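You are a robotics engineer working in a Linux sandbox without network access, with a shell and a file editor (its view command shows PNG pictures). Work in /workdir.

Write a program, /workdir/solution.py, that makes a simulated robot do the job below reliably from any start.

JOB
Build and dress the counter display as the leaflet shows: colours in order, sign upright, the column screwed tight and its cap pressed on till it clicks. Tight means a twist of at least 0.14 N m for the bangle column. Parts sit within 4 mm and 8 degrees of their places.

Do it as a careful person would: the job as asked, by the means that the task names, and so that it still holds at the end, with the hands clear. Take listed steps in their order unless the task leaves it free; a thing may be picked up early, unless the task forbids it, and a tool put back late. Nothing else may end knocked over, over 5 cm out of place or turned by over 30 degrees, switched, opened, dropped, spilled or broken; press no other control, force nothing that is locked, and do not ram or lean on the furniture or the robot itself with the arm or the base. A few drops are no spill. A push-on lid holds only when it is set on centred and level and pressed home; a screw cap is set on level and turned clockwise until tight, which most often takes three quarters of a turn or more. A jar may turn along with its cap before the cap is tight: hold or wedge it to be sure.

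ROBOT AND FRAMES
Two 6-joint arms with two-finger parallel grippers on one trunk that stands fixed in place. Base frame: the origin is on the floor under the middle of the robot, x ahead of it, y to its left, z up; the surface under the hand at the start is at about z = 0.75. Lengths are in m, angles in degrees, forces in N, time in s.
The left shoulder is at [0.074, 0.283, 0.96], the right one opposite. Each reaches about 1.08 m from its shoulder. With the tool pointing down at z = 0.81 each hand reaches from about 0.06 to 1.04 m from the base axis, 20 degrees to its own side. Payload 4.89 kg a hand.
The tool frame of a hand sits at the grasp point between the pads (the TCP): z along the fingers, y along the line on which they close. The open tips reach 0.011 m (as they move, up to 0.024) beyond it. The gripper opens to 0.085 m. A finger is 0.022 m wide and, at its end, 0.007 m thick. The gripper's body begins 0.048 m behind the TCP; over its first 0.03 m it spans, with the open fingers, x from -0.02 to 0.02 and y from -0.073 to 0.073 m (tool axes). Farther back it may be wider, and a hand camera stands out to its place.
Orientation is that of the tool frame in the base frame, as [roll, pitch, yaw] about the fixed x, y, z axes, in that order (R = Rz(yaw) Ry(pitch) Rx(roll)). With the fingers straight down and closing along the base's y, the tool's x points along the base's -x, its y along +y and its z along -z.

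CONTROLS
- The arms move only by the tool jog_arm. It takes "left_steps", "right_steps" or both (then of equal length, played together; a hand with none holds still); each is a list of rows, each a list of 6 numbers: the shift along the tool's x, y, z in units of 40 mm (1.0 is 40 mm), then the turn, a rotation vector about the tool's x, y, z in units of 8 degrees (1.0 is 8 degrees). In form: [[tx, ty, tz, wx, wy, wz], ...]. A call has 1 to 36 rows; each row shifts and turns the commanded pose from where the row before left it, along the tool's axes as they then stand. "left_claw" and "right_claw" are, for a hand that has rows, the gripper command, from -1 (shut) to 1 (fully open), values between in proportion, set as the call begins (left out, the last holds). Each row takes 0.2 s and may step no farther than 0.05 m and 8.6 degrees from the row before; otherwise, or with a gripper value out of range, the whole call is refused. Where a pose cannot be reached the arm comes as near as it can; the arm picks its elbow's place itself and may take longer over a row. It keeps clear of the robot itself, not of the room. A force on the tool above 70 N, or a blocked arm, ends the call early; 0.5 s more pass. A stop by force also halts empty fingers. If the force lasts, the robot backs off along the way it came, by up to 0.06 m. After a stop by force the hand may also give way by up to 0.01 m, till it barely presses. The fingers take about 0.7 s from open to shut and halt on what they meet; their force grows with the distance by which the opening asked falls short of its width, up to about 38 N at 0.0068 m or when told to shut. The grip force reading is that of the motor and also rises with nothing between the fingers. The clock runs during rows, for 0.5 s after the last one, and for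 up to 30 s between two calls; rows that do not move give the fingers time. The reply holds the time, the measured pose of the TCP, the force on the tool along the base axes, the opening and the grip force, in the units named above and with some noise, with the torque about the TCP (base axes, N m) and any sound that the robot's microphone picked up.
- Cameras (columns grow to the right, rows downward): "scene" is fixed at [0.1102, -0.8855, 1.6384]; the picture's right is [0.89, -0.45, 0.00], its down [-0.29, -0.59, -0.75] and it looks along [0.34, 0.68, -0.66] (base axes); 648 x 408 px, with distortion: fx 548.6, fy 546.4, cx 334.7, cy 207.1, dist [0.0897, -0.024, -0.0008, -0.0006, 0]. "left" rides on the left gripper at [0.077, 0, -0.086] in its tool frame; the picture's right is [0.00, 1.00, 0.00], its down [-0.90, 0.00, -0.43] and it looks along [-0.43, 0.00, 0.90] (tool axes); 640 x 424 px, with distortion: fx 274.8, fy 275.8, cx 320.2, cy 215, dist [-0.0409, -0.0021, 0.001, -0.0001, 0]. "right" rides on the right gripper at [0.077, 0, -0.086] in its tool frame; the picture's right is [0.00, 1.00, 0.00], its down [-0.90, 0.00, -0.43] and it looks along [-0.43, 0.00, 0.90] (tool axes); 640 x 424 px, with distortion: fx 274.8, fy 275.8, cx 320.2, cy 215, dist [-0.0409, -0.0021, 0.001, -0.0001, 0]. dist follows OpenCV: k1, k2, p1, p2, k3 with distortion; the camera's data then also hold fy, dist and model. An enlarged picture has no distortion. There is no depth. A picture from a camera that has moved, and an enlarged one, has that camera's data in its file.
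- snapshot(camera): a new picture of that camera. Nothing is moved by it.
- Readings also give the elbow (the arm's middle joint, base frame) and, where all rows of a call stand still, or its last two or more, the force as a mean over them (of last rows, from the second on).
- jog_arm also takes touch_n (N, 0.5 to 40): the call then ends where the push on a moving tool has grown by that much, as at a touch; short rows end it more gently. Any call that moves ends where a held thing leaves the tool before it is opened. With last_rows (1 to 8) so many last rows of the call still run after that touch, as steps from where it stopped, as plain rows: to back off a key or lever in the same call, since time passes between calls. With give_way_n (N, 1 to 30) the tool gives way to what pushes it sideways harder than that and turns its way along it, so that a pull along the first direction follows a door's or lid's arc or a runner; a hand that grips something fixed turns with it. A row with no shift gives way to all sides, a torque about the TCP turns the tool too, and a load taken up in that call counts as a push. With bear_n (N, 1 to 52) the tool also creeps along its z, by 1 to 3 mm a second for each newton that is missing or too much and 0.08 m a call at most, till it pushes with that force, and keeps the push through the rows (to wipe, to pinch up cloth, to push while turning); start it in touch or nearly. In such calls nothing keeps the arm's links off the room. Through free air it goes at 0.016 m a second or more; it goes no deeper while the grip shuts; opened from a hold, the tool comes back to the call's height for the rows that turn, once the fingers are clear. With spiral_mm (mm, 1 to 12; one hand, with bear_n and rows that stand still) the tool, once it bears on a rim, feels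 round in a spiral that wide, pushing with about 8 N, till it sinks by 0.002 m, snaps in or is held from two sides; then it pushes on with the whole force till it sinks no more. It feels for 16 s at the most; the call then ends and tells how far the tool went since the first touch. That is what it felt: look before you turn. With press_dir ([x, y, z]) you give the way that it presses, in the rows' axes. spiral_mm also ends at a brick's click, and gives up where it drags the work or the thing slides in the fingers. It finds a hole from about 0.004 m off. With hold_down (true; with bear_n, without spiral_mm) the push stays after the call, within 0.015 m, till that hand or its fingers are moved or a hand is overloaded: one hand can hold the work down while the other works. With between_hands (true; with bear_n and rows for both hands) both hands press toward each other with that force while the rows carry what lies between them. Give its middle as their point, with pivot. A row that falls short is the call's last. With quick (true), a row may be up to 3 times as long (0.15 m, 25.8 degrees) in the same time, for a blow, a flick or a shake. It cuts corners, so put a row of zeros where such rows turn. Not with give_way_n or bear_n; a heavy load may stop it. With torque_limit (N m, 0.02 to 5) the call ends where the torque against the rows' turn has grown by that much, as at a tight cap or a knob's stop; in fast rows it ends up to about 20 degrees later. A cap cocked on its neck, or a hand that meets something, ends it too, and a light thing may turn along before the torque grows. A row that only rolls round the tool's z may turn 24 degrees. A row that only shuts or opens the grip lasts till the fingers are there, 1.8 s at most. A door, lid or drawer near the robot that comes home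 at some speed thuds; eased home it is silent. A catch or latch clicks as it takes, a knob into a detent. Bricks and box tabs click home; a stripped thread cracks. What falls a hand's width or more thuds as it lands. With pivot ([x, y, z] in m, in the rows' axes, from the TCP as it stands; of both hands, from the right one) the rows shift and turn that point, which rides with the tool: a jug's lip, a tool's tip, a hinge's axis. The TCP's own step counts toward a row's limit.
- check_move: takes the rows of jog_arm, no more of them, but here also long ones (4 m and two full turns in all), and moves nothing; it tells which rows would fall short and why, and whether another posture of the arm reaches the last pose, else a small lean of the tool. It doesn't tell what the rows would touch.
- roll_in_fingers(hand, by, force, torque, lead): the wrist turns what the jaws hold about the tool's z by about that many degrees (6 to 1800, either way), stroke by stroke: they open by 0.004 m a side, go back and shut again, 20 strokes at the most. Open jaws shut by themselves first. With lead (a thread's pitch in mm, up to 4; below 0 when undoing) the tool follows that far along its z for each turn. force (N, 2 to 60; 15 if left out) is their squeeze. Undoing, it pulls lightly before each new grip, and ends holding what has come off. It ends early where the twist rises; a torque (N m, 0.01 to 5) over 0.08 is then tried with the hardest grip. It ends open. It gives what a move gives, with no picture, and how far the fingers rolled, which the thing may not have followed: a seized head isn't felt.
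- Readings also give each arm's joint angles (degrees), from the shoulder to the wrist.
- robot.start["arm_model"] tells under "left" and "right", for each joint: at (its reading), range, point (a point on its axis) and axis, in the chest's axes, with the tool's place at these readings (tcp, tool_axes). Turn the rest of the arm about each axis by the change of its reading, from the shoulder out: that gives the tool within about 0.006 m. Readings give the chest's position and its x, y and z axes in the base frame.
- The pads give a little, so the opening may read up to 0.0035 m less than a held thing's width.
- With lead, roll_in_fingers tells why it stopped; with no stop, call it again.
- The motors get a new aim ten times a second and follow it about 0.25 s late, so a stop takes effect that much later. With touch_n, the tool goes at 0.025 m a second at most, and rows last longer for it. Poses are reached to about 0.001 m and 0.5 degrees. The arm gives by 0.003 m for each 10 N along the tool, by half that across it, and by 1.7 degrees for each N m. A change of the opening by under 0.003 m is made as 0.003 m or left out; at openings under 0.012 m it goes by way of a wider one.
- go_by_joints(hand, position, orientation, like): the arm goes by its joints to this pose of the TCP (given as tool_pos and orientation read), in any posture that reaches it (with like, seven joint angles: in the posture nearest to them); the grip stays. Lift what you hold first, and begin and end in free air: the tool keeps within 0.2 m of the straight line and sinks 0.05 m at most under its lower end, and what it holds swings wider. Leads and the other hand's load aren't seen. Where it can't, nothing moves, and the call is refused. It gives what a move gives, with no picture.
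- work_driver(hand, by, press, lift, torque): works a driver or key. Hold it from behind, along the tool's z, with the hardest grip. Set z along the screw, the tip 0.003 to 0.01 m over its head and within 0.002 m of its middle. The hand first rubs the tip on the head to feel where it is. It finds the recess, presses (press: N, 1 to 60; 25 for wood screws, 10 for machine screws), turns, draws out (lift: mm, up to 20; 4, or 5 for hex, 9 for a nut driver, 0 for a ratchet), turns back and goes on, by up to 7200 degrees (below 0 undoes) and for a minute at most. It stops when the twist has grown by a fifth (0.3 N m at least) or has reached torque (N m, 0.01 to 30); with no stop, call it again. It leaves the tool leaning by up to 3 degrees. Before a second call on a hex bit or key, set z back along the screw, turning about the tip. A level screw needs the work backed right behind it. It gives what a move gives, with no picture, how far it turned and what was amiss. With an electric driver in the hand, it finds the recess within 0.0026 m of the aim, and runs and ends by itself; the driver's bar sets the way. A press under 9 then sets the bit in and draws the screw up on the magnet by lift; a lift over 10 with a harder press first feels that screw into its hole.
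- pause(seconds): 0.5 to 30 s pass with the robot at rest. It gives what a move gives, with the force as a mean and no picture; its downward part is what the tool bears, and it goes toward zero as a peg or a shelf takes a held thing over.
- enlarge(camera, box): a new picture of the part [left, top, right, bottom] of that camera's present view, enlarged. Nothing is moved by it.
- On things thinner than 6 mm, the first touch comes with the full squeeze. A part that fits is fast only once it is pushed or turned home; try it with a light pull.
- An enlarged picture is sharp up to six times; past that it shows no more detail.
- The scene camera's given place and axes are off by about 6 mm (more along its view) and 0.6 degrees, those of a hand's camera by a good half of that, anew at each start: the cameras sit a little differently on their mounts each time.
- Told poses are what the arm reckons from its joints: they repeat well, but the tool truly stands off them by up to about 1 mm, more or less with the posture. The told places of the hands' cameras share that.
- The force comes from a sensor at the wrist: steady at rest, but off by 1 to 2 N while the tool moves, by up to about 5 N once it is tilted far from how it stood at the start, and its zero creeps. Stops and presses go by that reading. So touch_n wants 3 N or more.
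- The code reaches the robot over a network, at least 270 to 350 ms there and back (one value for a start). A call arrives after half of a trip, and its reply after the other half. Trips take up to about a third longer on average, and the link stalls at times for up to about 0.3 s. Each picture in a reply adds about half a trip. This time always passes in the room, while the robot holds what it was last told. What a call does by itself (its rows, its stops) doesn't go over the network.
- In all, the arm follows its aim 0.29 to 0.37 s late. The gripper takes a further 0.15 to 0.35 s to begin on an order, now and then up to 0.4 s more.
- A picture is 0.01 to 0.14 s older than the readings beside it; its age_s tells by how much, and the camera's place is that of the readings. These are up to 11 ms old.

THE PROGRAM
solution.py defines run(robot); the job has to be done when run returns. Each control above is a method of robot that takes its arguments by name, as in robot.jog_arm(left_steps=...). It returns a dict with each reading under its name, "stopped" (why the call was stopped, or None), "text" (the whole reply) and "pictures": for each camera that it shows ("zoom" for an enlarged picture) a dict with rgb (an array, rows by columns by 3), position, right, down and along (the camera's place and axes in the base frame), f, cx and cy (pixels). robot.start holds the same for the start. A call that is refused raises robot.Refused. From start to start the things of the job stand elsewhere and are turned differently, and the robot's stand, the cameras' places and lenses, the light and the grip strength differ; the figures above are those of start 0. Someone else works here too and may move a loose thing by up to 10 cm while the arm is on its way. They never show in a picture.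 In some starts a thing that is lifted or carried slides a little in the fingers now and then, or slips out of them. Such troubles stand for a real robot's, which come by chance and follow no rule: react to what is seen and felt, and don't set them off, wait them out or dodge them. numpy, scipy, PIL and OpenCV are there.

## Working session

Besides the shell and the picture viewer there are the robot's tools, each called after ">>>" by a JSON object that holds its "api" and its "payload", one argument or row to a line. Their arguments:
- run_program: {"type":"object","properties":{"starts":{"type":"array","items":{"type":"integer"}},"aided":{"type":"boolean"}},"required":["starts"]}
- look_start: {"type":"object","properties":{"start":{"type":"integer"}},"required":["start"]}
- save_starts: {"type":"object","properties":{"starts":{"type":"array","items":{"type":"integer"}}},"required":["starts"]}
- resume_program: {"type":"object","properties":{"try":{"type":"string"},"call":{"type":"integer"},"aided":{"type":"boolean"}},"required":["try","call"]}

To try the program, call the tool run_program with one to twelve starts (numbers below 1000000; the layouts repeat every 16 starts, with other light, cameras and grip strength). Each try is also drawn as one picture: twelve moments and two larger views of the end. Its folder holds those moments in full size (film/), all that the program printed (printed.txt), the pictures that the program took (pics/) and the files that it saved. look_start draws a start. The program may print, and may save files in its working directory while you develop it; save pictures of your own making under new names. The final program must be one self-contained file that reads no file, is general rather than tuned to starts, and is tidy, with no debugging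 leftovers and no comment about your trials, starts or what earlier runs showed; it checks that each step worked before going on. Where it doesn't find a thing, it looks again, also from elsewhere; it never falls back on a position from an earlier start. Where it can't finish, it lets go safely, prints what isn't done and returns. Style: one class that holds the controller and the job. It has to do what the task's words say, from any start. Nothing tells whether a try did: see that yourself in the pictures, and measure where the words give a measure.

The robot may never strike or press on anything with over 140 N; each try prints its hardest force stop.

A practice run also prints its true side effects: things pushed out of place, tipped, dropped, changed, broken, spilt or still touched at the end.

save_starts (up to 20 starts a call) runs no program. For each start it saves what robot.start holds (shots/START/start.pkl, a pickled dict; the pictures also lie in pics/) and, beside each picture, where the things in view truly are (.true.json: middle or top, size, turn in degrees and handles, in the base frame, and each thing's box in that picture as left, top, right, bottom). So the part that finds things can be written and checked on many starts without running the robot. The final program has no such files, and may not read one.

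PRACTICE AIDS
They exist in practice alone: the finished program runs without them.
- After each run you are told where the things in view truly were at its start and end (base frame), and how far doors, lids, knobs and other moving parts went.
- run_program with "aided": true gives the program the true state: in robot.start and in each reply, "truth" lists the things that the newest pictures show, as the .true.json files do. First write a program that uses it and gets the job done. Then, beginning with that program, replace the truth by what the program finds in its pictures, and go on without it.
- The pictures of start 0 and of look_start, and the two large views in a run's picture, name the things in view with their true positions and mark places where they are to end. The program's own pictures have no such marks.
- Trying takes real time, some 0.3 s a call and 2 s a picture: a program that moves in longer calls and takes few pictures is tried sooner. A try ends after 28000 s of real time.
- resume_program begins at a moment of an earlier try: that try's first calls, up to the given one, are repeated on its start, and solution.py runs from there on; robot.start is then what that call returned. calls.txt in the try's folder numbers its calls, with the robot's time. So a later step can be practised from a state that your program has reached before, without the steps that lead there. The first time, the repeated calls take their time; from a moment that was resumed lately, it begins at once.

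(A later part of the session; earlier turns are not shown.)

```bash
cd /workdir && cat src/30_see.py src/40_find.py
```

```text
    # ------------------------------------------------------------------ pictures

    def look(self, hand, part=None):
        """A new picture; given a part, it is enlarged about it and knows what else may be in the way."""
        if part is None:
            return self.make_view(hand, self.robot.snapshot(camera=hand)["pictures"][hand])
        frame = self.frames[hand]
        x, y, depth = inward(self.camera(hand, self.pose(hand)), part.at)
        half = frame.size / 2 * np.clip((0.04 + max(part.shape.size)) * frame.focus / depth / frame.size[1], 0.2, 1.0)
        middle = np.clip(np.array([x, y]) / depth * frame.focus + frame.middle, half, frame.size - half)
        box = np.r_[middle - half, middle + half].round().astype(int).tolist()
        view = self.make_view(hand, self.robot.enlarge(camera=hand, box=box)["pictures"]["zoom"])
        sight = np.linspace(part.at, view.at, 20)
        view.screens = [thing for thing in [self.base, self.board] + self.parts if thing is not part
                        and thing.shape.distance(inward(thing, sight)).min() < max(part.shape.size) / 2 + 0.01]
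        return view

    def camera(self, hand, tool):
        """The pose of a hand's camera for a pose of the tool."""
        mount = self.mount[hand]
        return compose(tool, posed(CAMERA_AT + CAMERA_AXES @ mount[3:], CAMERA_AXES @ turn(mount[:3])))

    def make_view(self, hand, picture):
        """A hand camera's picture, rid of its distortion and ready for measuring."""
        rgb = np.asarray(picture["rgb"], np.float32)
        lens = np.array([[picture["f"], 0, picture["cx"]], [0, picture.get("fy", picture["f"]), picture["cy"]], [0, 0, 1]])
        if "dist" in picture:
            warp = cv2.initUndistortRectifyMap(lens, np.array(picture["dist"], float), None, lens, rgb.shape[1::-1], cv2.CV_32F)
            rgb = np.clip(cv2.remap(rgb, *warp, cv2.INTER_CUBIC, borderMode=cv2.BORDER_REPLICATE), 0, 255)
        smooth = cv2.GaussianBlur(rgb, (0, 0), 0.7)
        grey = smooth.mean(2)
        tones = np.dstack([np.log(grey + 12), 1.3 * (smooth[..., 0] - smooth[..., 1]) / (grey + 30),
                           1.3 * (smooth[..., 1] - smooth[..., 2]) / (grey + 30)])
        view = Record(hand=hand, rgb=rgb, tones=tones, maps={}, screens=[], lens=lens, opening=self.readings[hand + "_opening"],
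                      told=shifted(self.pose(hand), -self.offset[hand]))
        self.place_view(view)
        return view

    def place_view(self, view):
        """Applies the calibration to a view and works out where its own gripper is in the way."""
        vars(view).update(vars(self.camera(view.hand, shifted(view.told, self.offset[view.hand]))))
        mount = self.camera(view.hand, posed(np.zeros(3), np.eye(3)))
        rows, columns = view.rgb.shape[:2]
        pixels = np.dstack(np.meshgrid(np.arange(1.5, columns + 2, 4), np.arange(1.5, rows + 2, 4)))
        rays = self.rays(view, pixels.reshape(-1, 2)) @ mount.axes.T
        depth = np.full(len(rays), np.inf, np.float32)
        for middle, axes, half in list(zip(*hand_boxes(view.opening)))[:-3]:
            start, pace = (mount.at - middle) @ axes, 1 / (rays @ axes + 1e-12)
            enter = (-start * pace - (half + 0.0005) * np.abs(pace)).max(1)
            leave = (-start * pace + (half + 0.0005) * np.abs(pace)).min(1)
            depth = np.where((enter < leave) & (enter > 0), np.minimum(depth, enter), depth)
        view.gripper_depth = ndimage.minimum_filter(depth.reshape(pixels.shape[:2]), 3)

    @staticmethod
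    def rays(view, pixels):
        """The directions of pixels in the camera's axes, with a depth of one."""
        return np.c_[pixels, np.ones(len(pixels))] @ np.linalg.inv(view.lens).T

    @staticmethod
    def project(view, points):
        """The pixels of points, and their depths."""
        seen = (points - view.at) @ (view.axes @ view.lens.T)
        depth = np.maximum(seen[..., 2], 1e-3)
        return seen[..., :2] / depth[..., None], depth

    @staticmethod
    def shown(view, pixels, depth):
        """Which of the projected points lie in the picture and clear of the gripper."""
        rows, columns = view.rgb.shape[:2]
        u, v = np.clip(pixels[..., 0], 0, columns - 1), np.clip(pixels[..., 1], 0, rows - 1)
        inside = (u > 3) & (u < columns - 4) & (v > 3) & (v < rows - 4)
        return inside & (depth < view.gripper_depth[v.astype(int) // 4, u.astype(int) // 4])

    @staticmethod
    def unscreened(view, points):
        """Which points no other thing hides."""
        clear = np.ones(len(points), bool)
        for thing in view.screens:
            march = points[:, None] + unit(view.at - points)[:, None] * np.arange(0.002, 0.1, 0.003)[:, None]
            clear &= thing.shape.distance(inward(thing, march)).min(1) > -0.0005
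        return clear

    @staticmethod
    def sample(image, pixels):
        pixels = np.asarray(pixels, np.float32)
        return cv2.remap(image, pixels[..., 0], pixels[..., 1], cv2.INTER_LINEAR)

    def on_level(self, view, pixels, height):
        """The points at a given height that pixels look at."""
        rays = self.rays(view, pixels) @ view.axes.T
        return view.at + rays * (height - view.at[2]) / np.minimum(rays[:, 2:], -1e-3)

    # ------------------------------------------------------------------ the base and the calibration

    @staticmethod
    def dark_spots(view):
        """The middles of the small dark spots on bright ground in a picture."""
        grey = cv2.GaussianBlur(view.rgb.mean(2), (0, 0), 0.6)
        ground = cv2.morphologyEx(grey, cv2.MORPH_CLOSE, np.ones((27, 27)))
        dark = 1 - grey / (ground + 1)
        labels, _ = ndimage.label((dark > 0.33) & (ground > 0.6 * np.percentile(grey, 98)))
        spots = []
        for label, (down, across) in enumerate(ndimage.find_objects(labels), 1):
            if min(down.start, across.start) < 5 or max(down.stop - down.start, across.stop - across.start) > 26:
                continue
            window = slice(down.start - 4, down.stop + 4), slice(across.start - 4, across.stop + 4)
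            core = labels[window] == label
            near = ndimage.binary_dilation(core, iterations=2)
            rim = ndimage.binary_dilation(near, iterations=2) & ~near
            level = np.median(grey[window][rim])
            if core.sum() < 8 or grey[window][rim].min() < 0.7 * level:
                continue
            shade = 1 - grey[window] / level
            weight = np.clip((shade / np.percentile(shade[core], 80) - 0.25) / 0.5, 0, 1) * near
            spots.append(np.array(ndimage.center_of_mass(weight))[::-1] + [window[1].start, window[0].start])
        return np.array(spots).reshape(-1, 2)

    def match_base(self, view):
        """The base's pose from the pattern of its holes in one picture, or None."""
        spots = self.dark_spots(view)
        if not 6 <= len(spots) <= 150:
            return None
        points = self.on_level(view, spots, BASE_TOP)
        best, least = None, np.inf
        for (i, j), (a, b) in itertools.product(itertools.permutations(range(len(points)), 2), ((0, 3), (1, 4))):
            seen, known = points[j] - points[i], HOLES[b] - HOLES[a]
            scale = np.linalg.norm(seen) / np.linalg.norm(known)
            if abs(scale - 1) < 0.07:
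                axes = turn(swing(known, seen) * UP)
                origin = points[i] - scale * axes @ HOLES[a]
                gaps = np.linalg.norm((origin + scale * HOLES @ axes.T)[:, None] - points, axis=2).min(1)
                miss = np.minimum(gaps, 0.005).sum()
                if (gaps < 0.004).sum() >= 6 and miss < least:
                    best, least = Record(at=origin, axes=axes, shape=SHAPES["base"]), miss
        return best

    def hole_pixels(self, view, base, within):
        """Which of the base's holes a picture shows, and where."""
        spots = self.dark_spots(view)
        pixels, depth = self.project(view, base.at + HOLES @ base.axes.T)
        if not len(spots):
            return np.zeros(len(HOLES), bool), pixels
        gaps = np.linalg.norm(pixels[:, None] - spots, axis=2) * (depth / view.lens[0, 0])[:, None]
        return (gaps.min(1) < within) & self.shown(view, pixels, depth), spots[gaps.argmin(1)]

    def solve_mounts(self, views):
        """Finds how each camera sits on its hand, the base's pose and the offset between the arms."""
        sights = [(view, *self.hole_pixels(view, self.base, 0.018)) for view in views]
        sights = [sight for sight in sights if sight[1].sum() >= 3]
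        first = np.r_[np.zeros(15), self.base.at[:2], BASE_TOP, turn_vector(self.base.axes)[2]]
        spread = np.r_[[0.01] * 3, [0.005] * 3, [0.01] * 3, [0.005] * 3, [0.001] * 3, 1, 1, 0.002, 1]

        def misses(x):
            self.mount, self.offset = {"left": x[:6], "right": x[6:12]}, {"left": x[12:15] / 2, "right": -x[12:15] / 2}
            self.base.at, self.base.axes, out = x[15:18], turn(x[18] * UP), []
            for view, found, pixels in sights:
                vars(view).update(vars(self.camera(view.hand, shifted(view.told, self.offset[view.hand]))))
                out.append((self.project(view, outward(self.base, HOLES))[0] - pixels)[found].ravel() / 0.3)
            return np.concatenate([*out, (x - first) / spread])

        left = misses(least_squares(misses, first, loss="soft_l1", x_scale=1e-3).x)
        for view in views:
            self.place_view(view)
        counts = [sum(sight[0].hand == hand for sight in sights) for hand in SIDE]
        return min(counts) >= 4 and np.median(np.abs(left)) < 1.5

    # ------------------------------------------------------------------ fitting outlines

    def outline(self, view, shape, at, axes, most=400):
        """The visible outline of a shape: its points, their pixels, outward normals and depths."""
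        eye = (view.at - at) @ axes
        front = shape.faces @ np.r_[eye, -1]
        rim = np.flatnonzero(front[0] * front[1] < 0)
        points, along, one, two = shape.edges[:, rim[::len(rim) // most + 1]]
        sight, out = unit(eye - points), one + two
        normal = unit(np.cross(along, sight))
        normal *= np.sign(np.einsum("ij,ij->i", normal, out))[:, None]
        reach = min(np.linalg.norm(shape.size), 0.09)
        march = (points + 0.0003 * normal)[:, None] + sight[:, None] * reach * np.linspace(0.1, 1, 18)[:, None] ** 2
        clear = shape.distance(march).min(1) > 0
        points, along, normal = at + points[clear] @ axes.T, along[clear] @ axes.T, normal[clear] @ axes.T
        (pixels, ahead, beside), (depth, _, _) = self.project(
            view, np.stack([points, points + MM * along, points + MM * normal]))
        flat = unit((ahead - pixels)[:, ::-1] * [1, -1])
        scale = np.einsum("ij,ij->i", flat, beside - pixels) / MM
        keep = self.shown(view, pixels, depth) & self.unscreened(view, points) & (points[:, 2] > self.ground(points) - 0.003)
        return Record(points=points[keep], normal=normal[keep], pixels=pixels[keep], depth=depth[keep],
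                      flat=(flat * np.sign(scale)[:, None])[keep], scale=np.abs(scale)[keep])

    def edge_offsets(self, view, line, reach):
        """How far the nearest clear edge lies outside each point of an outline, and how clear it is."""
        span = int(np.ceil(reach * line.scale.mean())) + 2
        steps = np.arange(-span - 1, span + 2)
        across = line.pixels[:, None] + steps[:, None] * line.flat[:, None]
        beside = line.flat[:, None, ::-1] * [1.3, -1.3]
        corner = np.array(view.rgb.shape[1::-1]) - 1
        before, tones, after = (self.sample(view.tones, np.clip(across + k * beside, 0, corner)) for k in (-1, 0, 1))
        tones = (before + tones + after) / 3
        slope = np.linalg.norm(tones[:, 2:] - tones[:, :-2], axis=2)
        askew = np.linalg.norm(after - before, axis=2)[:, 2:-2]
        left, middle, right = slope[:, :-2], slope[:, 1:-1], slope[:, 2:]
        offsets = (steps[2:-2] + 0.5 * (right - left) / np.maximum(2 * middle - left - right, 1e-6)) / line.scale[:, None]
        clear = middle**2 / (middle**2 + 3 * askew**2 + 0.03**2) * ((middle >= left) & (middle > right))
        best = (clear * middle**0.15 * np.exp(-0.7 * (offsets / reach) ** 2)).argmax(1)
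        rows = np.arange(len(best))
        return np.clip(offsets[rows, best], -0.05, 0.05), clear[rows, best]

    def refine(self, shape, at, axes, views, reach=0.004, trust=(0.01, 0.01, 0.01, 0.5, 0.5, 0.5), frame=np.eye(3)):
        """Pulls a shape's outline onto the edges; trust is how far the first pose may be off, along a frame's axes."""
        first_at, first_axes, frames = at, axes, np.kron(np.eye(2), frame)
        stiffness = frames / np.square(trust) @ frames.T
        for shrink in (1, 0.8, 0.6, 0.45, 0.3, 0.2, 0.1, 0.1):
            rows, offsets, weights, widths = [], [], [], []
            for view in views:
                line = self.outline(view, shape, at, axes)
                if len(line.points) > 5:
                    width = max(reach * shrink, 0.9 / line.scale.mean(), 0.0005)
                    offset, clear = self.edge_offsets(view, line, width)
                    rows.append(np.c_[line.normal, np.cross(line.points - at, line.normal)])
                    offsets.append(offset)
                    weights.append(clear / (0.0005 + 0.6 / line.scale) ** 2)
                    widths.append(np.full(len(offset), width))
            if not rows:
                break
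            rows, offsets, weights, widths = (np.concatenate(item) for item in (rows, offsets, weights, widths))
            pull = stiffness @ np.r_[first_at - at, turn_vector(first_axes @ axes.T)]
            step = np.zeros(6)
            for _ in range(4):
                weighted = rows.T * weights / (1 + (2 * (offsets - rows @ step) / widths) ** 2) ** 2
                step = np.linalg.solve(weighted @ rows + stiffness, weighted @ offsets + pull)
            at, axes = at + step[:3], turn(step[3:]) @ axes
        return Record(at=at, axes=axes, shape=shape)

    def agreement(self, shape, at, axes, views):
        """The share of a shape's outline that lies on edges."""
        total, count = 0.0, 0
        for view in views:
            line = self.outline(view, shape, at, axes)
            if len(line.points) > 5:
                width = max(0.9 / line.scale.mean(), 0.0005)
                offset, clear = self.edge_offsets(view, line, width)
                total += np.sum(clear * np.exp(-0.5 * (offset / width) ** 2))
                count += len(offset)
        return total / (count + 8)

    def measure_white(self, views):
        """How bright each camera shows the base's top."""
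        for hand in SIDE:
            levels = []
            for view in (view for view in views if view.hand == hand):
                pixels, depth = self.project(view, outward(self.base, HOLES + [0.02, 0, 0]))
                levels += list(self.sample(view.rgb, [pixels])[0, self.shown(view, pixels, depth)].max(1))
            self.white[hand] = np.median(levels)

    # ------------------------------------------------------------------ finding the parts

    def map_ground(self):
        """Draws the heights of the table, the board and the base into a map with a cell per millimetre."""
        self.map_corner = self.board.at[:2] - 0.8
        self.heights = np.full((1600, 1600), TABLE_TOP, np.float32)

        def cells(thing, points):
            return np.round(((thing.at + points @ thing.axes.T)[..., :2] - self.map_corner) / MM).astype(np.int32)

        for thing, holes in ((self.board, RACK_HOLES), (self.base, HOLES)):
            for across, along, (_, top) in thing.shape.bounds:
                corners = np.c_[across[[0, 1, 1, 0]], along[[0, 0, 1, 1]], np.zeros(4)]
                cv2.fillConvexPoly(self.heights, cells(thing, corners), BASE_TOP + top)
            for hole in holes:
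                cv2.circle(self.heights, cells(thing, hole).tolist(), 7, BASE_TOP + hole[2] - 0.012, -1)

    def ground(self, points):
        """The height of the fixed things under points."""
        cells = np.float32((points[..., :2] - self.map_corner) / MM).reshape(-1, points.shape[-2] if points.ndim > 1 else 1, 2)
        heights = cv2.remap(self.heights, cells, None, cv2.INTER_NEAREST, borderMode=cv2.BORDER_REPLICATE)
        return heights.reshape(points.shape[:-1])

    def resting_height(self, shape, places, axes):
        """How high the middle of a shape lies when it rests on the ground at these places."""
        skin = shape.skin @ axes.T
        skin = skin[skin[:, 2] < skin[:, 2].min() + 0.025]
        return (self.ground(places[..., None, :2] + skin[:, :2]) - skin[:, 2]).max(-1)

    def colour_map(self, view, colour):
        """How much each pixel looks like a colour, from 0 to 1."""
        if colour not in view.maps:
            red, green, blue = cv2.split(cv2.GaussianBlur(view.rgb, (0, 0), 0.7))
            brightest = np.maximum(np.maximum(red, green), blue)
            chroma = (red - (green + blue) / 2 + 0.866j * (green - blue)) / (brightest + 10)
            level = brightest / self.white[view.hand]
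            if colour == "white":
                like = np.clip((0.3 - np.abs(chroma)) / 0.1, 0, 1) * np.clip((level - 0.33) / 0.15, 0, 1)
            elif colour == "black":
                like = np.clip((0.27 - level) / 0.1, 0, 1) * np.clip((0.3 - np.abs(chroma)) / 0.1, 0, 1)
            else:
                off = np.degrees(np.angle(chroma * np.exp(-1j * np.radians(HUES[colour]))))
                like = np.clip((np.abs(chroma) - 0.14) / 0.2, 0, 1) * np.exp(-(off / 15) ** 4)
            view.maps[colour] = like.astype(np.float32)
        return view.maps[colour]

    def edge_map(self, view, blur):
        """The direction of the sharp edges near each pixel, as a vector of the doubled angle."""
        if "edges" not in view.maps:
            across, down = (cv2.Sobel(view.tones, cv2.CV_32F, k, 1 - k) / 4 for k in (1, 0))
            doubled = (across**2 - down**2).sum(2) + 2j * (across * down).sum(2)
            slope, normal = np.sqrt(np.abs(doubled)), np.exp(0.5j * np.angle(doubled))
            pixels = np.dstack(np.meshgrid(np.arange(slope.shape[1]), np.arange(slope.shape[0])))
            near, far = ([self.sample(slope, pixels + side * k * np.dstack([normal.real, normal.imag])) for side in (1, -1)]
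                         for k in (1, 3))
            sharp = np.maximum(slope - (far[0] + far[1]) / 2, 0) * (slope >= np.maximum(*near))
            free = np.isinf(view.gripper_depth).repeat(4, 0).repeat(4, 1)[:slope.shape[0], :slope.shape[1]]
            view.maps["edges"] = normal**2 * free * sharp**2 / (sharp**2 + 0.04**2)
        if blur not in view.maps:
            edges = view.maps["edges"]
            spread = cv2.GaussianBlur(np.dstack([edges.real, edges.imag]).astype(np.float32), (0, 0), blur) * blur * 2.5
            view.maps[blur] = spread / np.maximum(np.linalg.norm(spread, axis=2, keepdims=True), 1)
        return view.maps[blur]

    def best_views(self, views, at, count):
        """The views that show a point largest."""
        sights = [(view, *self.project(view, at)) for view in views]
        sights = [(view.lens[0, 0] / depth, view) for view, pixel, depth in sights if self.shown(view, pixel, depth)]
        return [view for _, view in sorted(sights, key=lambda sight: -sight[0])[:count]]

    def search(self, kind, colour, middle, views, rests, step):
        """Scores of a resting part on a grid about a place: the best score, pose and attitude in each cell."""
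        shape, cells = SHAPES[kind], np.arange(-10, 11) * step
        places = np.stack(np.meshgrid(middle[0] + cells, middle[1] + cells, [TABLE_TOP + 0.02]), -1).reshape(-1, 3)
        tint = [self.sample(self.colour_map(view, colour), self.project(view, places[None])[0]).max() for view in views]
        if sum(tint) <= 0.3 * len(views):
            return []
        found = []
        for axes in rests:
            places[:, 2] = self.resting_height(shape, places, axes)
            centre = np.r_[middle[:2], places[:, 2].max()]
            edges, tint, total = np.zeros(len(places)), 0, 4
            for view in views:
                line = self.outline(view, shape, centre, axes, most=60)
                if len(line.points) > 5:
                    matrix = (view.axes @ view.lens.T).astype(np.float32)
                    seen = np.float32(line.points - view.at) @ matrix + (np.float32(places - centre) @ matrix)[:, None]
                    pixels, scale = seen[..., :2] / seen[..., 2:], line.scale.mean()
                    near = self.sample(self.edge_map(view, max(1.5, round(0.6 * step * scale))), pixels)
                    u, v = np.float32(line.flat.T)
                    along = np.maximum(near[..., 0] * (u * u - v * v) + near[..., 1] * (2 * u * v), 0)
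                    edges += along.sum(1) - np.hypot(along @ u, along @ v) * (kind != "leaflet")
                    tint += self.sample(self.colour_map(view, colour), pixels - np.float32(line.flat * scale * 0.002)).sum(1)
                    total += len(line.points)
            scores = edges / total * np.minimum(0.1 + 1.5 * tint / total, 1)
            grid = scores.reshape(len(cells), -1)
            peaks = np.flatnonzero((grid == ndimage.maximum_filter(grid, 9)) & (grid > 0.5 * grid.max()))
            found += [Record(score=scores[k], at=places[k].copy(), axes=axes) for k in peaks]
        return sorted(found, key=lambda pose: -pose.score)

    def sweep(self, kind, colour, views):
        """The places on the bench that look like a part, the best first."""
        found = []
        for window in itertools.product(*(np.arange(low + 0.04, high, 0.08) for low, high in BENCH), [-0.01]):
            middle = self.board.at + self.board.axes @ window
            if not self.behind_leaflet(middle, 0.04):
                found += self.search(kind, colour, middle, self.best_views(views, middle, 5), RESTS[kind][0], 0.004)
        return sorted(found, key=lambda pose: -pose.score)

    def behind_leaflet(self, point, margin):
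        local = (point - self.leaflet.at) @ self.leaflet.axes
        return local[0] > margin and abs(local[1]) < self.leaflet.shape.size[1] / 2 - margin

    def rate(self, part, views):
        """How well a part in its pose explains the pictures, by its edges and its colour."""
        tint = [0.0]
        for view in views:
            points = outward(part, part.shape.core)
            pixels, depth = self.project(view, points)
            seen = self.shown(view, pixels, depth) & self.unscreened(view, points)
            tint += list(self.sample(self.colour_map(view, part.colour), [pixels])[0, seen])
        return self.agreement(part.shape, part.at, part.axes, views) * min(1.0, np.mean(tint) / 0.6) ** 0.7

    def fit(self, kind, colour, pose, views, **limits):
        """A part fitted to the pictures from a first pose, with its score."""
        part = self.refine(SHAPES[kind], pose.at, pose.axes, views, **limits)
        part.kind, part.colour, part.placed = kind, colour, False
        part.score = self.rate(part, views)
        return part

    def fit_near(self, kind, colour, place, views):
        """The fitted poses of a part near a place."""
        views = self.best_views(views, place, 8)
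        return [self.fit(kind, colour, pose, views) for pose in self.search(kind, colour, place, views[:5], RESTS[kind][1], 0.002)[:3]]

    @staticmethod
    def gap(one, other):
        """How far two things are apart; below zero they overlap."""
        points = one.at + np.vstack([one.shape.core, one.shape.skin]) @ one.axes.T
        return other.shape.distance((points - other.at) @ other.axes).min()

    def identify(self, kinds, colour, views):
        """Looks for parts of one family and colour beside those that are known."""
        seeds, known = [], self.parts
        for pose in sorted((pose for kind in set(kinds) for pose in self.sweep(kind, colour, views)), key=lambda pose: -pose.score):
            if len(seeds) < 1 + 2 * len(kinds) and not self.behind_leaflet(pose.at, -0.01) and all(
                    np.linalg.norm((pose.at - other.at)[:2]) > 0.02 for other in seeds + known):
                seeds.append(pose)
        fits = [fit for seed in seeds for kind in set(kinds) for fit in self.fit_near(kind, colour, seed.at, views)]
        found, missing = [], list(kinds)
        for fit in sorted(fits, key=lambda fit: -fit.score):
            if fit.kind in missing and fit.score > 0.25 and all(self.gap(fit, other) > -0.0015 for other in found + known):
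                self.settle(fit)
                found.append(fit)
                missing.remove(fit.kind)
        return found

    def find_leaflet(self, views):
        """Fits the leaflet's easel, which the hands have to keep clear of."""
        windows = itertools.product((0.27, 0.35), np.arange(-0.2, 0.21, 0.1), [0])
        poses = [pose for window in windows for pose in
                 self.search("leaflet", "white", self.board.at + self.board.axes @ window, views, RESTS["leaflet"], 0.004)[:2]]
        fits = [self.refine(SHAPES["leaflet"], pose.at, pose.axes, views, trust=(0.01, 0.01, 1e-4, 1e-3, 1e-3, 0.05))
                for pose in sorted(poses, key=lambda pose: -pose.score)[:12]]
        return max(fits, key=lambda fit: self.agreement(fit.shape, fit.at, fit.axes, views), default=None)
```

```bash
cd /workdir && cat src/50_survey.py src/60_plan.py
```

```text
    # ------------------------------------------------------------------ looking about

    def viewpoint(self, hand, target, distance, yaw, slant):
        """The tool's pose for a view of a point, so many degrees off the vertical; None if the arm can't get there."""
        axes = facing(yaw, 25.5 - slant)
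        pose = posed(target - axes @ (distance * CAMERA_AXES[:, 2] + CAMERA_AT), axes)
        return pose if min(self.room(self.hand_points([pose], 0.085))) > 0.018 and self.reaches(hand, [pose]) else None

    def in_sight(self, part, eye):
        """Whether nothing stands between an eye and a part, save what the part sits on."""
        sight = np.linspace(part.at, eye, 40)[3:]
        return all(thing.shape.distance(inward(thing, sight)).min() > 0.008 for thing in self.parts + [self.leaflet]
                   if thing is not part and thing.shape.distance(inward(thing, part.at)) > 0.003)

    def look_from(self, hand, target, choices, part=None):
        """A view of a point from the first of the choices (distance, yaw, slant) that can be had, or None."""
        for choice in choices:
            pose = self.viewpoint(hand, target, *choice)
            if pose and (part is None or self.in_sight(part, self.camera(hand, pose).at)) and self.travel(hand, pose, 0.085):
                return self.look(hand, part)
        return None

    def find_base(self):
        """Looks for the base from high above, further and further afield."""
        for hand, x, y in (("right", 0.52, -0.03), ("left", 0.45, 0.1), ("right", 0.66, -0.1), ("left", 0.66, 0.2),
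                           ("right", 0.36, -0.2), ("left", 0.36, 0.25)):
            view = self.look_from(hand, np.array([x, y, BASE_TOP]), [(0.44, 0, 20), (0.44, 0, 5)])
            self.base = view and self.match_base(view)
            if self.base:
                self.base.at[2] = BASE_TOP
                return
        raise RuntimeError("the display's base is not to be seen")

    def calibrate(self):
        """Views the base from all sides with both hands, to learn how their cameras sit; returns the views."""
        self.find_base()
        self.board = Record(at=self.base.at, axes=self.base.axes, shape=SHAPES["board"])
        views = []
        for extra in (0, 20):
            for hand, side in SIDE.items():
                for distance, yaw, slant in ((0.3, 0, 45), (0.25, -75, 15), (0.27, -140, 25), (0.25, 75, 30), (0.21, 0, 15)):
                    choices = [(distance, side * yaw * share + extra, slant) for share in (1, 0.7, 0.4)]
                    views.append(self.look_from(hand, outward(self.base, np.array([0, 0.03, 0])), choices))
            views = [view for view in views if view]
            told = {hand: shifted(self.aim[hand], -self.offset[hand]) for hand in SIDE}
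            solved = self.solve_mounts(views)
            self.aim = {hand: shifted(told[hand], self.offset[hand]) for hand in SIDE}
            if solved:
                self.board.at, self.board.axes = self.base.at, self.base.axes
                self.map_ground()
                self.measure_white(views)
                self.leaflet = self.find_leaflet(views)
                return views
        raise RuntimeError("the cameras could not be calibrated on the base")

    def survey(self, hands, skew=0):
        """Views of the bench, each hand taking its own half, from several sides."""
        views = []
        for hand in hands:
            for x, y, yaw, slant in ((-0.14, 0.1, 0, 12), (-0.14, 0.33, 0, 12), (0.11, 0.33, 0, 30), (0.13, 0.11, 0, 30),
                                     (0.1, 0.3, 70, 35), (-0.12, 0.32, 90, 35), (-0.16, 0.12, -90, 30),
                                     (0.11, 0.14, -90, 30), (0.08, 0.1, -160, 20), (0.05, 0.32, -150, 25)):
                target = outward(self.board, np.array([x, y * SIDE[hand], -0.01]))
                choices = [(distance, (yaw + skew + change) * SIDE[hand], tilt) for distance in (0.28, 0.33)
                           for tilt in (slant, slant / 3, slant + 15) for change in (0, 30, -30)]
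                views.append(self.look_from(hand, target, choices))
        return [view for view in views if view]

    def hand_for(self, point):
        """The hand that looks at a point: the one at work, unless the point lies well on the other side."""
        if self.active and point[1] * SIDE[self.active] > -0.13:
            return self.active
        return "left" if point[1] > 0 else "right"

    def views_round(self, point):
        """Views of the surroundings of a point from three sides."""
        hand, target = self.hand_for(point), np.r_[point[:2], BASE_TOP]
        views = [self.look_from(hand, target, [(distance, yaw + change, slant) for distance in (0.27, 0.33)
                                               for slant in (28, 12) for change in (0, 25, -25, 50, -50)])
                 for yaw in (100, 0, -100)]
        return [view for view in views if view]

    def close_views(self, part):
        """Two enlarged views of a part from different sides."""
        hand = self.hand_for(part.at)
        views = [self.look_from(hand, part.at, [(distance, side * yaw, slant) for distance in (0.19, 0.26)
                                                for slant in (38, 25, 12) for yaw in (40, 65, 20, 90, 125)], part)
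                 for side in (1, -1)]
        return [view for view in views if view]

    # ------------------------------------------------------------------ choosing a grip

    def clearance(self, part, poses, opening):
        """The room that the hand has in these poses; over the ground, which is well known, it needs less."""
        floor, room = self.room(self.hand_points(poses, opening), part, reach=0.012)
        return min(4 * (floor - 0.0005), room)

    def stances(self, part, grip, places, lift, budgets):
        """For each hand the best pose of the tool, within its budget, that holds a part by a grip in one of these places."""
        width, tools, best, budgets = HANDLING[part.kind].width, [], {}, dict(budgets)
        for place, likeness in itertools.product(places, likenesses(part.kind)):
            tool = compose(posed(place.at, place.axes @ likeness), inverse(grip))
            tilt = angle(tool.axes[:, 2], -UP)
            if tilt < 56 and abs(tool.axes[2, 1]) < 0.3:
                tools.append((tilt / 60 + abs(tool.axes[2, 1]) + 0.2 * (1 + tool.axes[0, 0]), tool))
        for ease, tool in sorted(tools, key=lambda item: item[0]):
            for spare in (0.018, 0.009):
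                ways = [([tool], width + spare), ([tool], width),
                        ([backed(tool, k * STAND_OFF) for k in (0.3, 0.65, 1)], width + spare),
                        ([shifted(tool, UP * lift * k) for k in (0.3, 0.65, 1)], width)]
                room, cost = 1.0, ease + 0.3 * (spare < 0.01)
                for poses, opening in ways:
                    if room >= 0.003 and cost + crowding(room) < max(budgets.values()) - 0.1:
                        room = min(room, self.clearance(part, poses, opening))
                    else:
                        room = 0
                cost += crowding(room)
                for hand in budgets:
                    if room >= 0.003 and cost < budgets[hand] and self.reaches(
                            hand, [tool, backed(tool, STAND_OFF), shifted(tool, UP * (lift + 0.04))]):
                        best[hand], budgets[hand] = Record(tool=tool, opening=width + spare, cost=cost, room=room), cost
        return best

    def plan(self, part, places, lean, entry):
        """The best hand and grip to take a part to one of some places, or None."""
        best, least = None, 9.0
        sides = {hand: min(side * part.at[1], max(side * place.at[1] for place in places)) for hand, side in SIDE.items()}
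        stretch = {hand: 4 * max(0, -side) + 0.05 * (hand != self.active) for hand, side in sides.items() if side > -0.25}
        for grip in (grip for grip in grips(part.kind) if grip.lean <= lean):
            budgets = {hand: least - grip.cost - cost for hand, cost in stretch.items() if grip.cost + cost < least - 0.15}
            picks = budgets and self.stances(part, grip, [part], 0.03, budgets)
            puts = picks and self.stances(part, grip, places, entry + 0.012, {hand: budgets[hand] - picks[hand].cost for hand in picks})
            for hand, put in puts.items():
                cost = grip.cost + stretch[hand] + picks[hand].cost + put.cost
                if cost < least:
                    best, least = Record(hand=hand, grip=grip, pick=picks[hand], put=put, cost=cost), cost
        return best

    def free_spots(self, part, axes):
        """Poses in which a part can be set down on the mat, far from everything else."""
        grid = np.array(list(itertools.product(np.arange(-0.16, 0.09, 0.02), np.arange(-0.32, 0.33, 0.02), [-0.02])))
        spots = []
        for ground in outward(self.board, grid):
            floor, room = self.room(ground[None] + 0.03 * UP, part, reach=0.09)
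            rim = ground + np.array([about_z(yaw)[0] for yaw in range(0, 360, 20)]) * (max(part.shape.size) / 2 + 0.012)
            if np.ptp(self.ground(np.vstack([rim, (rim + ground) / 2]))) < 0.001 and room > max(part.shape.size) / 2 + 0.015:
                spots.append((0.05 * np.linalg.norm(ground - part.at) - room, ground))
        chosen = []
        for _, ground in sorted(spots, key=lambda spot: spot[0]):
            if all(np.linalg.norm(ground - other) > 0.07 for other in chosen):
                chosen.append(ground)
        return [posed(ground - UP * (part.shape.skin @ axes[2]).min(), axes) for ground in chosen[:4]]

    def plan_step(self, part, goal):
        """A plan that takes a part to its place or, failing that, sets it down so that it can be gripped better."""
        how = HANDLING[part.kind]
        plan = self.plan(part, [shifted(goal, UP * 0.003 * (part.kind == "bangle"))], how.lean, how.entry)
        if plan is not None:
            plan.final = True
            return plan
        upright = [np.eye(3)] * (part.kind in ("column", "bangle", "cap", "ring"))
        lying = [about_z(yaw) @ turn([0.0, np.pi / 2, 0.0]) for yaw in (180, 135, 225)] * (part.kind not in ("bangle", "cap", "ring"))
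        for axes in upright + lying:
            plan = self.plan(part, self.free_spots(part, axes), 120, 0.012)
            if plan is not None:
                plan.final = False
                return plan
        return None
```

```bash
cd /workdir && cat src/70_handle.py src/80_job.py dev_job.py build.py
```

```text
    # ------------------------------------------------------------------ keeping track of the parts

    def settle(self, part):
        """Tidies a fitted pose: a round part's y axis is laid level, and what lies almost flat is taken as flat."""
        axis = part.axes[:, 2] * (np.sign(part.axes[2, 2]) if part.kind in ("ring", "bangle") else 1)
        tilt = angle(axis, UP)
        if part.shape.turned:
            part.axes = about_z(np.degrees(np.arctan2(axis[1], axis[0]))) @ turn([0.0, np.radians(tilt), 0.0])
        if tilt < 6:
            axes = turn(swing(axis, UP)) @ part.axes
            height = self.resting_height(part.shape, part.at[None], axes)[0]
            if abs(height - part.at[2]) < 0.0015:
                part.at, part.axes = np.r_[part.at[:2], height], axes

    def inspect(self, part):
        """Looks closely at a part and updates its pose, and a post's kind; tells whether it is there."""
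        for _ in range(3):
            views, kinds = self.close_views(part), set(family(part.kind))
            fits = [self.fit(part.kind, part.colour, part, views)]
            if fits[0].score < SURE:
                fits += [fit for kind in kinds for fit in self.fit_near(kind, part.colour, part.at, views)]
            best = max(fits, key=lambda fit: fit.score)
            self.note("inspect", part, best, views)
            if best.score < LIKELY:
                break
            moved = np.linalg.norm(best.at - part.at)
            vars(part).update(vars(best))
            self.settle(part)
            if moved < 0.012:
                return True
        return False

    def look_for(self, kind, colour, views):
        """Adds the likeliest part of a family that a closer look bears out; tells whether there was one."""
        for part in self.identify((family(kind) * 2)[:5], colour, views):
            self.parts.append(part)
            if self.inspect(part):
                return True
            self.parts.pop()
        return False

    def locate(self, kind, colour, near):
        """A loose part, freshly measured. One that has gone is sought nearby, then all over the bench."""
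        skews, tried = [0, 25], []
        while True:
            loose = [part for part in self.parts if part.kind in family(kind) and part.colour == colour
                     and not part.placed and not any(part is other for other in tried)]
            if loose:
                part = min(loose, key=lambda part: (part.kind != kind, np.linalg.norm(part.at - near)))
                if self.inspect(part):
                    tried.append(part)
                else:
                    self.parts = [other for other in self.parts if other is not part]
                    if self.look_for(kind, colour, self.views_round(part.at)):
                        tried.append(self.parts[-1])
            elif not skews:
                raise RuntimeError(f"the {colour} {kind} is not to be found")
            elif self.look_for(kind, colour, self.survey(SIDE, skews.pop(0))):
                tried.append(self.parts[-1])
            if tried and tried[-1].kind == kind:
                return tried[-1]

    def check_base(self):
        """Looks whether the base has shifted, and if so carries its pose, and all that is fitted to it, along."""
        view = self.look_from(self.active, self.base.at, [(0.3, yaw, 8) for yaw in (0, 30, -30)] + [(0.36, 0, 20)])
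        if view is None:
            return
        view.screens = [part for part in self.parts if part.at[2] > BASE_TOP]
        fits = [self.refine(self.base.shape, self.base.at, self.base.axes, [view], reach, (0.02, 0.02, 1e-5, 1e-4, 1e-4, 0.2))
                for reach in (0.003, 0.012, 0.03)]
        scores = [self.agreement(fit.shape, fit.at, fit.axes, [view]) for fit in fits]
        fit = fits[np.argmax(scores)]
        distance, degrees = apart(fit, self.base)
        self.note("base", np.round(scores, 2), np.round((fit.at - self.base.at) / MM, 2), round(degrees, 2))
        if max(scores) > LIKELY and (distance > 0.001 or degrees > 0.4):
            change = compose(fit, inverse(self.base))
            for thing in [self.base] + [part for part in self.parts if part.placed]:
                vars(thing).update(vars(compose(change, thing)))
            self.map_ground()

    def hole_offset(self, view):
        """How far the holes that a picture shows lie from where they are expected."""
        found, pixels = self.hole_pixels(view, self.base, 0.003)
        offsets = self.on_level(view, pixels[found], self.base.at[2]) - outward(self.base, HOLES[found])
        self.note("holes", np.flatnonzero(found), np.round(offsets[:, :2] / MM, 2).tolist())
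        return np.median(offsets, 0) if len(offsets) > 1 else np.zeros(3)

    def measure_held(self, hand):
        """Finds how the part sits in the fingers, where it can shift and tip but stays in their plane."""
        tool, held, part = self.pose(hand), self.held, self.held.part
        vars(part).update(vars(compose(tool, held)))
        views = [self.look(hand, part)]
        steady = self.fit(part.kind, part.colour, part, views, trust=(0.001, 0.001, 2e-5, 1e-3, 1e-3, 1e-3), frame=tool.axes)
        slid = max((self.fit(part.kind, part.colour, compose(tool, posed(held.at + [x, 0, z], turn([0, tip, 0]) @ held.axes)),
                             views, trust=(0.005, 0.001, 0.005, 1e-3, 0.2, 1e-3), frame=tool.axes)
                    for x, z, tip in ((0, 0, 0), (0.005, 0, 0), (-0.005, 0, 0), (0, 0.005, 0), (0, 0.01, 0), (0, 0, 0.2), (0, 0, -0.2))),
                   key=lambda fit: fit.score)
        fit = slid if slid.score > 1.2 * steady.score else steady
        seen = compose(inverse(tool), fit)
        tip = turn_vector(seen.axes @ held.axes.T) * [0, 1, 0]
        other = compose(inverse(tool), slid)
        self.note("held", part, fit, views, np.round((seen.at - held.at) / MM, 2), np.round(np.degrees(tip[1]), 1), "| steady",
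                  round(steady.score, 2), "slid", round(slid.score, 2), np.round((other.at - held.at) / MM, 2),
                  np.round(np.degrees(turn_vector(other.axes @ held.axes.T)[1]), 1))
        held.at, held.axes = seen.at * [1, 0, 1], turn(tip) @ held.axes

    # ------------------------------------------------------------------ taking and setting down

    def feel(self, hand, goal, force=6):
        """Moves slowly to a pose, or to where the hand meets something; returns how far it is short of it."""
        self.move(hand, goal, 0.002, touch_n=force)
        return np.linalg.norm(goal.at - self.pose(hand).at)

    def holding(self, hand):
        return abs(self.opening(hand) - HANDLING[self.held.part.kind].width + 0.001) < 0.0035

    def let_go(self, hand, opening):
        """Opens the fingers and draws the hand back."""
        self.set_fingers(hand, opening)
        self.held = None
        self.move(hand, backed(self.aim[hand], STAND_OFF), 0.008)

    def pick(self, part, plan):
        """Takes a part up, and tells whether the hand has it."""
        hand, tool, opening = plan.hand, plan.pick.tool, plan.pick.opening
        if not self.travel(hand, backed(tool, STAND_OFF), opening):
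            return False
        view = self.look(hand, part)
        fit = self.fit(part.kind, part.colour, part, [view], trust=(0.001, 0.001, 2e-5, 1e-3, 1e-3, 1e-3))
        self.note("last", part, fit, [view])
        if fit.score < 0.3:
            return False
        tool = shifted(tool, fit.at - part.at)
        part.at = fit.at
        self.drive(hand, glide(self.aim[hand], backed(tool, 0.012), 0.005), touch_n=6)
        if self.feel(hand, tool) > 0.003:
            self.let_go(hand, opening)
            return False
        self.set_fingers(hand, max(0, HANDLING[part.kind].width - 0.01))
        self.held = compose(inverse(self.pose(hand)), compose(tool, plan.grip))
        self.held.part, self.held.at[1] = part, 0
        if not self.holding(hand):
            self.let_go(hand, opening)
            return False
        self.move(hand, shifted(self.aim[hand], UP * 0.03), 0.006)
        return True

    def put(self, plan):
        """Takes the part in the hand to where the plan wants it."""
        hand, part = plan.hand, self.held.part
        entry = HANDLING[part.kind].entry if plan.final else 0
        place = compose(plan.put.tool, plan.grip)
        self.travel(hand, shifted(plan.put.tool, UP * (entry + 0.012)))
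        if plan.final:
            place = shifted(place, self.hole_offset(self.look(hand)))
        self.measure_held(hand)
        tool = compose(place, inverse(self.held))
        self.move(hand, shifted(tool, UP * (entry + 0.004)), 0.004)
        self.seat(hand, tool, plan)
        vars(part).update(vars(compose(self.pose(hand), self.held)))
        self.let_go(hand, plan.put.opening)
        if plan.final:
            self.check_base()

    def seat(self, hand, tool, plan):
        kind = self.held.part.kind

        def high():
            return self.pose(hand).at[2] - tool.at[2]

        self.feel(hand, shifted(tool, -UP * 0.003), 5)
        self.note("seat", round(high() / MM, 1))
        if not plan.final or kind in ("ring", "bangle"):
            return
        if high() < HANDLING[kind].entry - 0.0012:
            self.feel(hand, shifted(tool, -UP * 0.01), 12)
            self.note("push", np.round((self.pose(hand).at - tool.at) / MM, 1))
        else:
            self.bear(hand, [self.aim[hand]] * 3, 12, spiral_mm=3)
            self.note("spiral", np.round((self.pose(hand).at - tool.at) / MM, 1))
        if kind == "column":
            self.screw(hand)
        elif kind == "cap":
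            reply = self.bear(hand, [self.aim[hand]] * 15, 48)
            self.note("cap", np.round((self.pose(hand).at - tool.at) / MM, 1))

    def screw(self, hand):
        """Turns the column clockwise, in strokes that keep the hand off the sign, until it is tight."""
        part, width = self.held.part, HANDLING["column"].width
        at, yaws = outward(self.base, STUD + UP * 0.052), np.arange(130, -131, -5)
        runs, _ = ndimage.label([self.clearance(part, [posed(at, facing(yaw))], width + 0.01) > 0.006 for yaw in yaws])
        first, *_, last = yaws[runs == np.bincount(runs)[1:].argmax() + 1][:28]
        self.note("sector", first, last)
        at[:2] = outward(self.pose(hand), self.held.at)[:2]
        for stroke in range(30):
            self.set_fingers(hand, width + 0.01)
            self.move(hand, posed(at, self.aim[hand].axes), 0.005)
            self.move(hand, posed(at, facing(first)))
            slack = self.readings[hand + "_moment"][2]
            self.set_fingers(hand, width - 0.01)
            if self.bear(hand, glide(self.aim[hand], posed(at, facing(last)), 0.01, 4), 5, torque_limit=0.12)["stopped"]:
                for _ in range(12):
                    self.move(hand, posed(self.aim[hand].at, self.aim[hand].axes @ about_z(2)))
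                    twist = self.readings[hand + "_moment"][2] - slack
                    if twist >= 0.22:
                        self.note("twist", stroke, round(twist, 2))
                        self.held.at = inward(self.pose(hand), outward(self.base, STUD + UP * 0.034))
                        return True
        return False

    # ------------------------------------------------------------------ the job

    def note(self, *words):
        pass

    def steps(self):
        """The leaflet's steps: each part's kind and colour, and the place of its middle on the base."""
        def height(kind):
            return SHAPES[kind].size[2]

        steps = [("holder", "gold", hole + UP * 0.036) for hole in HOLDER_HOLES]
        steps += [("sign", "wine", HOLDER_HOLES.mean(0) + UP * 0.0925), ("column", "white", STUD + UP * 0.034)]
        steps += [("bangle", colour, STUD + UP * (0.007 + 0.014 * k)) for k, colour in enumerate(BANGLES)]
        steps += [("cap", "gold", STUD + UP * 0.066)]
        steps += [(POSTS[k], "white", POST_HOLES[k] + UP * (height(POSTS[k]) / 2 - 0.012)) for k in (0, 4, 1, 3, 2)]
        steps += [("ring", colour, POST_HOLES[k] + UP * (height(POSTS[k]) - 0.033)) for k, colour in enumerate(RINGS)]
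        return steps

    def install(self, kind, colour, place):
        """Brings a part to its place on the display."""
        for _ in range(4):
            goal = compose(self.base, posed(place, np.eye(3)))
            part = self.locate(kind, colour, goal.at)
            goal = compose(self.base, posed(place, np.eye(3)))
            self.note("off", np.round((part.at - goal.at) / MM, 1), round(angle(part.axes[:, 2], UP), 1))
            if np.linalg.norm(part.at - goal.at) < 0.004:
                part.placed = True
                vars(part).update(vars(goal))
                return
            plan = self.plan_step(part, goal)
            if plan and self.pick(part, plan):
                self.put(plan)
        raise RuntimeError("failed")

    def prepare(self):
        """Calibrates the cameras and finds the parts."""
        views = self.calibrate() + self.survey(("right", "left"))
        wanted = [(("bangle",), colour) for colour in BANGLES] + [(("ring",), colour) for colour in RINGS]
        for kinds, colour in wanted + [(("cap",), "gold"), (("sign",), "wine"), (("holder",) * 2, "gold"),
                                       (("column",), "white"), (POSTS, "white")]:
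            self.parts += self.identify(kinds, colour, views)
import pickle,time,base64,zlib,traceback,re
np.set_printoptions(precision=2,suppress=True,linewidth=200)
ONLY=None; VERBOSE=True; HOOK=None
NAMES={'holder':'sign holder','sign':'display sign','ring':'resin ring','bangle':'small resin bangle'}
class Spy:
    def __init__(s,r,n=0): s.r=r; s.start=r.start; s.Refused=r.Refused; s.n=n; s.last=dict(r.start); s.truth=[]; s.names=set(); s.lines=[]
    def __getattr__(s,k):
        def f(**a):
            s.n+=1; rep=getattr(s.r,k)(**a); s.last.update({x:y for x,y in rep.items() if x!='pictures'})
            extra=[l for l in rep['text'].split('\n') if not re.match(r'(time_s|left_|right_|left joints|right joints|stopped in|chest|truth|It is|Picture|\s*$)',l)] if not rep.get('pictures') or k=='jog_arm' else []
            h='left' if 'left_steps' in a or a.get('hand')=='left' else 'right'
            opt={x:(np.round(y,2).tolist()) for x,y in a.items() if not x.endswith('steps') and x not in('camera','hand','box')}
            if k not in('snapshot','enlarge'):
                s.lines.append(f"#{s.n} {k} {h} {len(a.get(h+'_steps',[]))} {opt} p={rep.get(h+'_tool_pos')} F={rep.get(h+'_force')} M={rep.get(h+'_moment')} w={rep.get(h+'_opening')} g={rep.get(h+'_gripper_force')} {(rep.get('stopped') or '')[:110]} {extra}")
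            if rep.get('pictures'):
                s.truth=rep.get('truth') or []
            return rep
        return f
def strip(x):
    return x and Record(**{k:v for k,v in vars(x).items() if k!='shape'})
class Dev(DisplayBuilder):
    pics=[]
    def say(self,*w):
        line=' '.join(map(str,w)); self.robot.lines.append('   >> '+line)
        if VERBOSE: print(self.robot.n,line)
    def note(self,tag,*w):
        if w and hasattr(w[0],'kind'):
            part,fit,views=w[:3]
            T=[t for t in self.robot.truth if np.linalg.norm(np.array(t.get('centre',[9,9,9]))-fit.at)<0.012]
            t=min(T,key=lambda t:np.linalg.norm(t['centre']-fit.at),default=None)
            self.say(tag,fit.kind,fit.colour,f's{fit.score:.2f} tilt{angle(fit.axes[:,2],UP):.1f}','' if tag=='held' else f'moved{(fit.at-part.at)*1e3}',t and f"err{(fit.at-t['centre'])*1e3} t{t.get('tilt')}",*w[3:])
            for k,v in enumerate(views):
                i=np.ascontiguousarray(v.rgb[...,::-1]).astype(np.uint8)
                self.pics.append((self.robot.n,tag,strip(fit),strip(compose(self.pose(v.hand),self.held)) if tag=='held' else strip(part),v.hand,cv2.imencode('.png',i)[1],v.lens,v.told,v.opening,t,[strip(p) for p in self.parts if p is not part]))
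        else: self.say(tag,*w)
    def dump(self,k):
        return dict(k=k,n=self.robot.n,mount=self.mount,offset=self.offset,white=self.white,base=strip(self.base),board=strip(self.board),leaflet=strip(self.leaflet),parts=[strip(p) for p in self.parts],aim=dict(self.aim),active=self.active,arms=self.arms,frames=self.frames,chest=self.chest,readings={k:v for k,v in self.readings.items() if k not in('pictures','truth','arm_model')})
    def load(self,S):
        vars(self).update({k:v for k,v in S.items() if k not in('k','n','s')})
        self.leaflet.shape=SHAPES['leaflet']; self.base.shape=SHAPES['base']; self.board.shape=SHAPES['board']
        for p in self.parts: p.shape=SHAPES[p.kind]
        self.map_ground()
        if 'aim' not in S:
            self.aim={h:self.pose(h) for h in SIDE}
            for p in self.parts: self.settle(p)
def run(robot):
    SS=pickle.loads(zlib.decompress(base64.b64decode(STATES))); out={}; t0=time.process_time()
    if 'resume' in SS:
        S=SS['resume']; r=Spy(robot,S['n']); d=Dev.__new__(Dev); d.robot=r; d.held=None; d.load(S)
    else:
        r=Spy(robot); d=Dev(r); S=SS.get(tuple(robot.start['left_tool_pos'])+tuple(robot.start['right_tool_pos']),{})
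        if S: d.load(S)
    try:
        if not S: d.prepare()
        for k,step in enumerate(d.steps()):
            if k<S.get('k',0) or (ONLY and k not in ONLY): continue
            out[r.n]=d.dump(k); d.say('==== step',k,step[:2],'call',r.n); d.install(*step)
        out[r.n]=d.dump(k+1 if not ONLY else max(ONLY)+1)
        if HOOK: globals()[HOOK](d,r)
    except Exception: print(traceback.format_exc()[-600:])
    finally:
        print('calls',r.n,'cpu',round(time.process_time()-t0),'time',r.last.get('time_s'))
        pickle.dump(out,open('states.pkl','wb')); pickle.dump((d.dump(0),d.pics),open('pics.pkl','wb')); open('trace.txt','w').write('\n'.join(r.lines))

def exp_col(d,r):
    kind,colour,place=d.steps()[3]; goal=compose(d.base,posed(place,np.eye(3)))
    part=d.locate(kind,colour,goal.at); plan=d.plan_step(part,goal); d.pick(part,plan); d.put(plan)
    d.inspect(part); plan=d.plan_step(part,goal); d.pick(part,plan); h=plan.hand
    plan.put.tool=posed(plan.put.tool.at,facing(90))
    d.travel(h,shifted(plan.put.tool,UP*.03)); d.register_base(d.look(h)); d.measure_held(h)
    print('feel',d.feel(h,shifted(plan.put.tool,-UP*.002),5), d.pose(h).at*1e3, plan.put.tool.at*1e3, r.n)
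    for by in (40,100):
        rep=r.roll_in_fingers(hand=h,by=by,force=15,torque=0.2,lead=1.25); print([l for l in rep['text'].split('\n') if not l.startswith(('left','chest','truth'))])
# python3 build.py [dev [NAME=expr ...] [from=runs/xxx:call]]
import glob,sys,pickle,base64,zlib
s=''.join(open(f).read() for f in sorted(glob.glob('/workdir/src/*.py')))
open('/workdir/core.py','w').write(s)
if len(sys.argv)>1:
    s+='\n'+open('/workdir/'+sys.argv[1]+'.py').read()
    S=pickle.load(open('/workdir/states.pkl','rb'))
    for a in sys.argv[2:]:
        if a.startswith('from='):
            f,c=a[5:].split(':'); S={'resume':pickle.load(open(f'/workdir/runs/{f}/states.pkl','rb'))[int(c)]}
        elif a=='fresh': S={}
        else: s+='\n'+a+'\n'
    s+='\nSTATES=%r\n'%base64.b64encode(zlib.compress(pickle.dumps(S)))
open('/workdir/solution.py','w').write(s)
```

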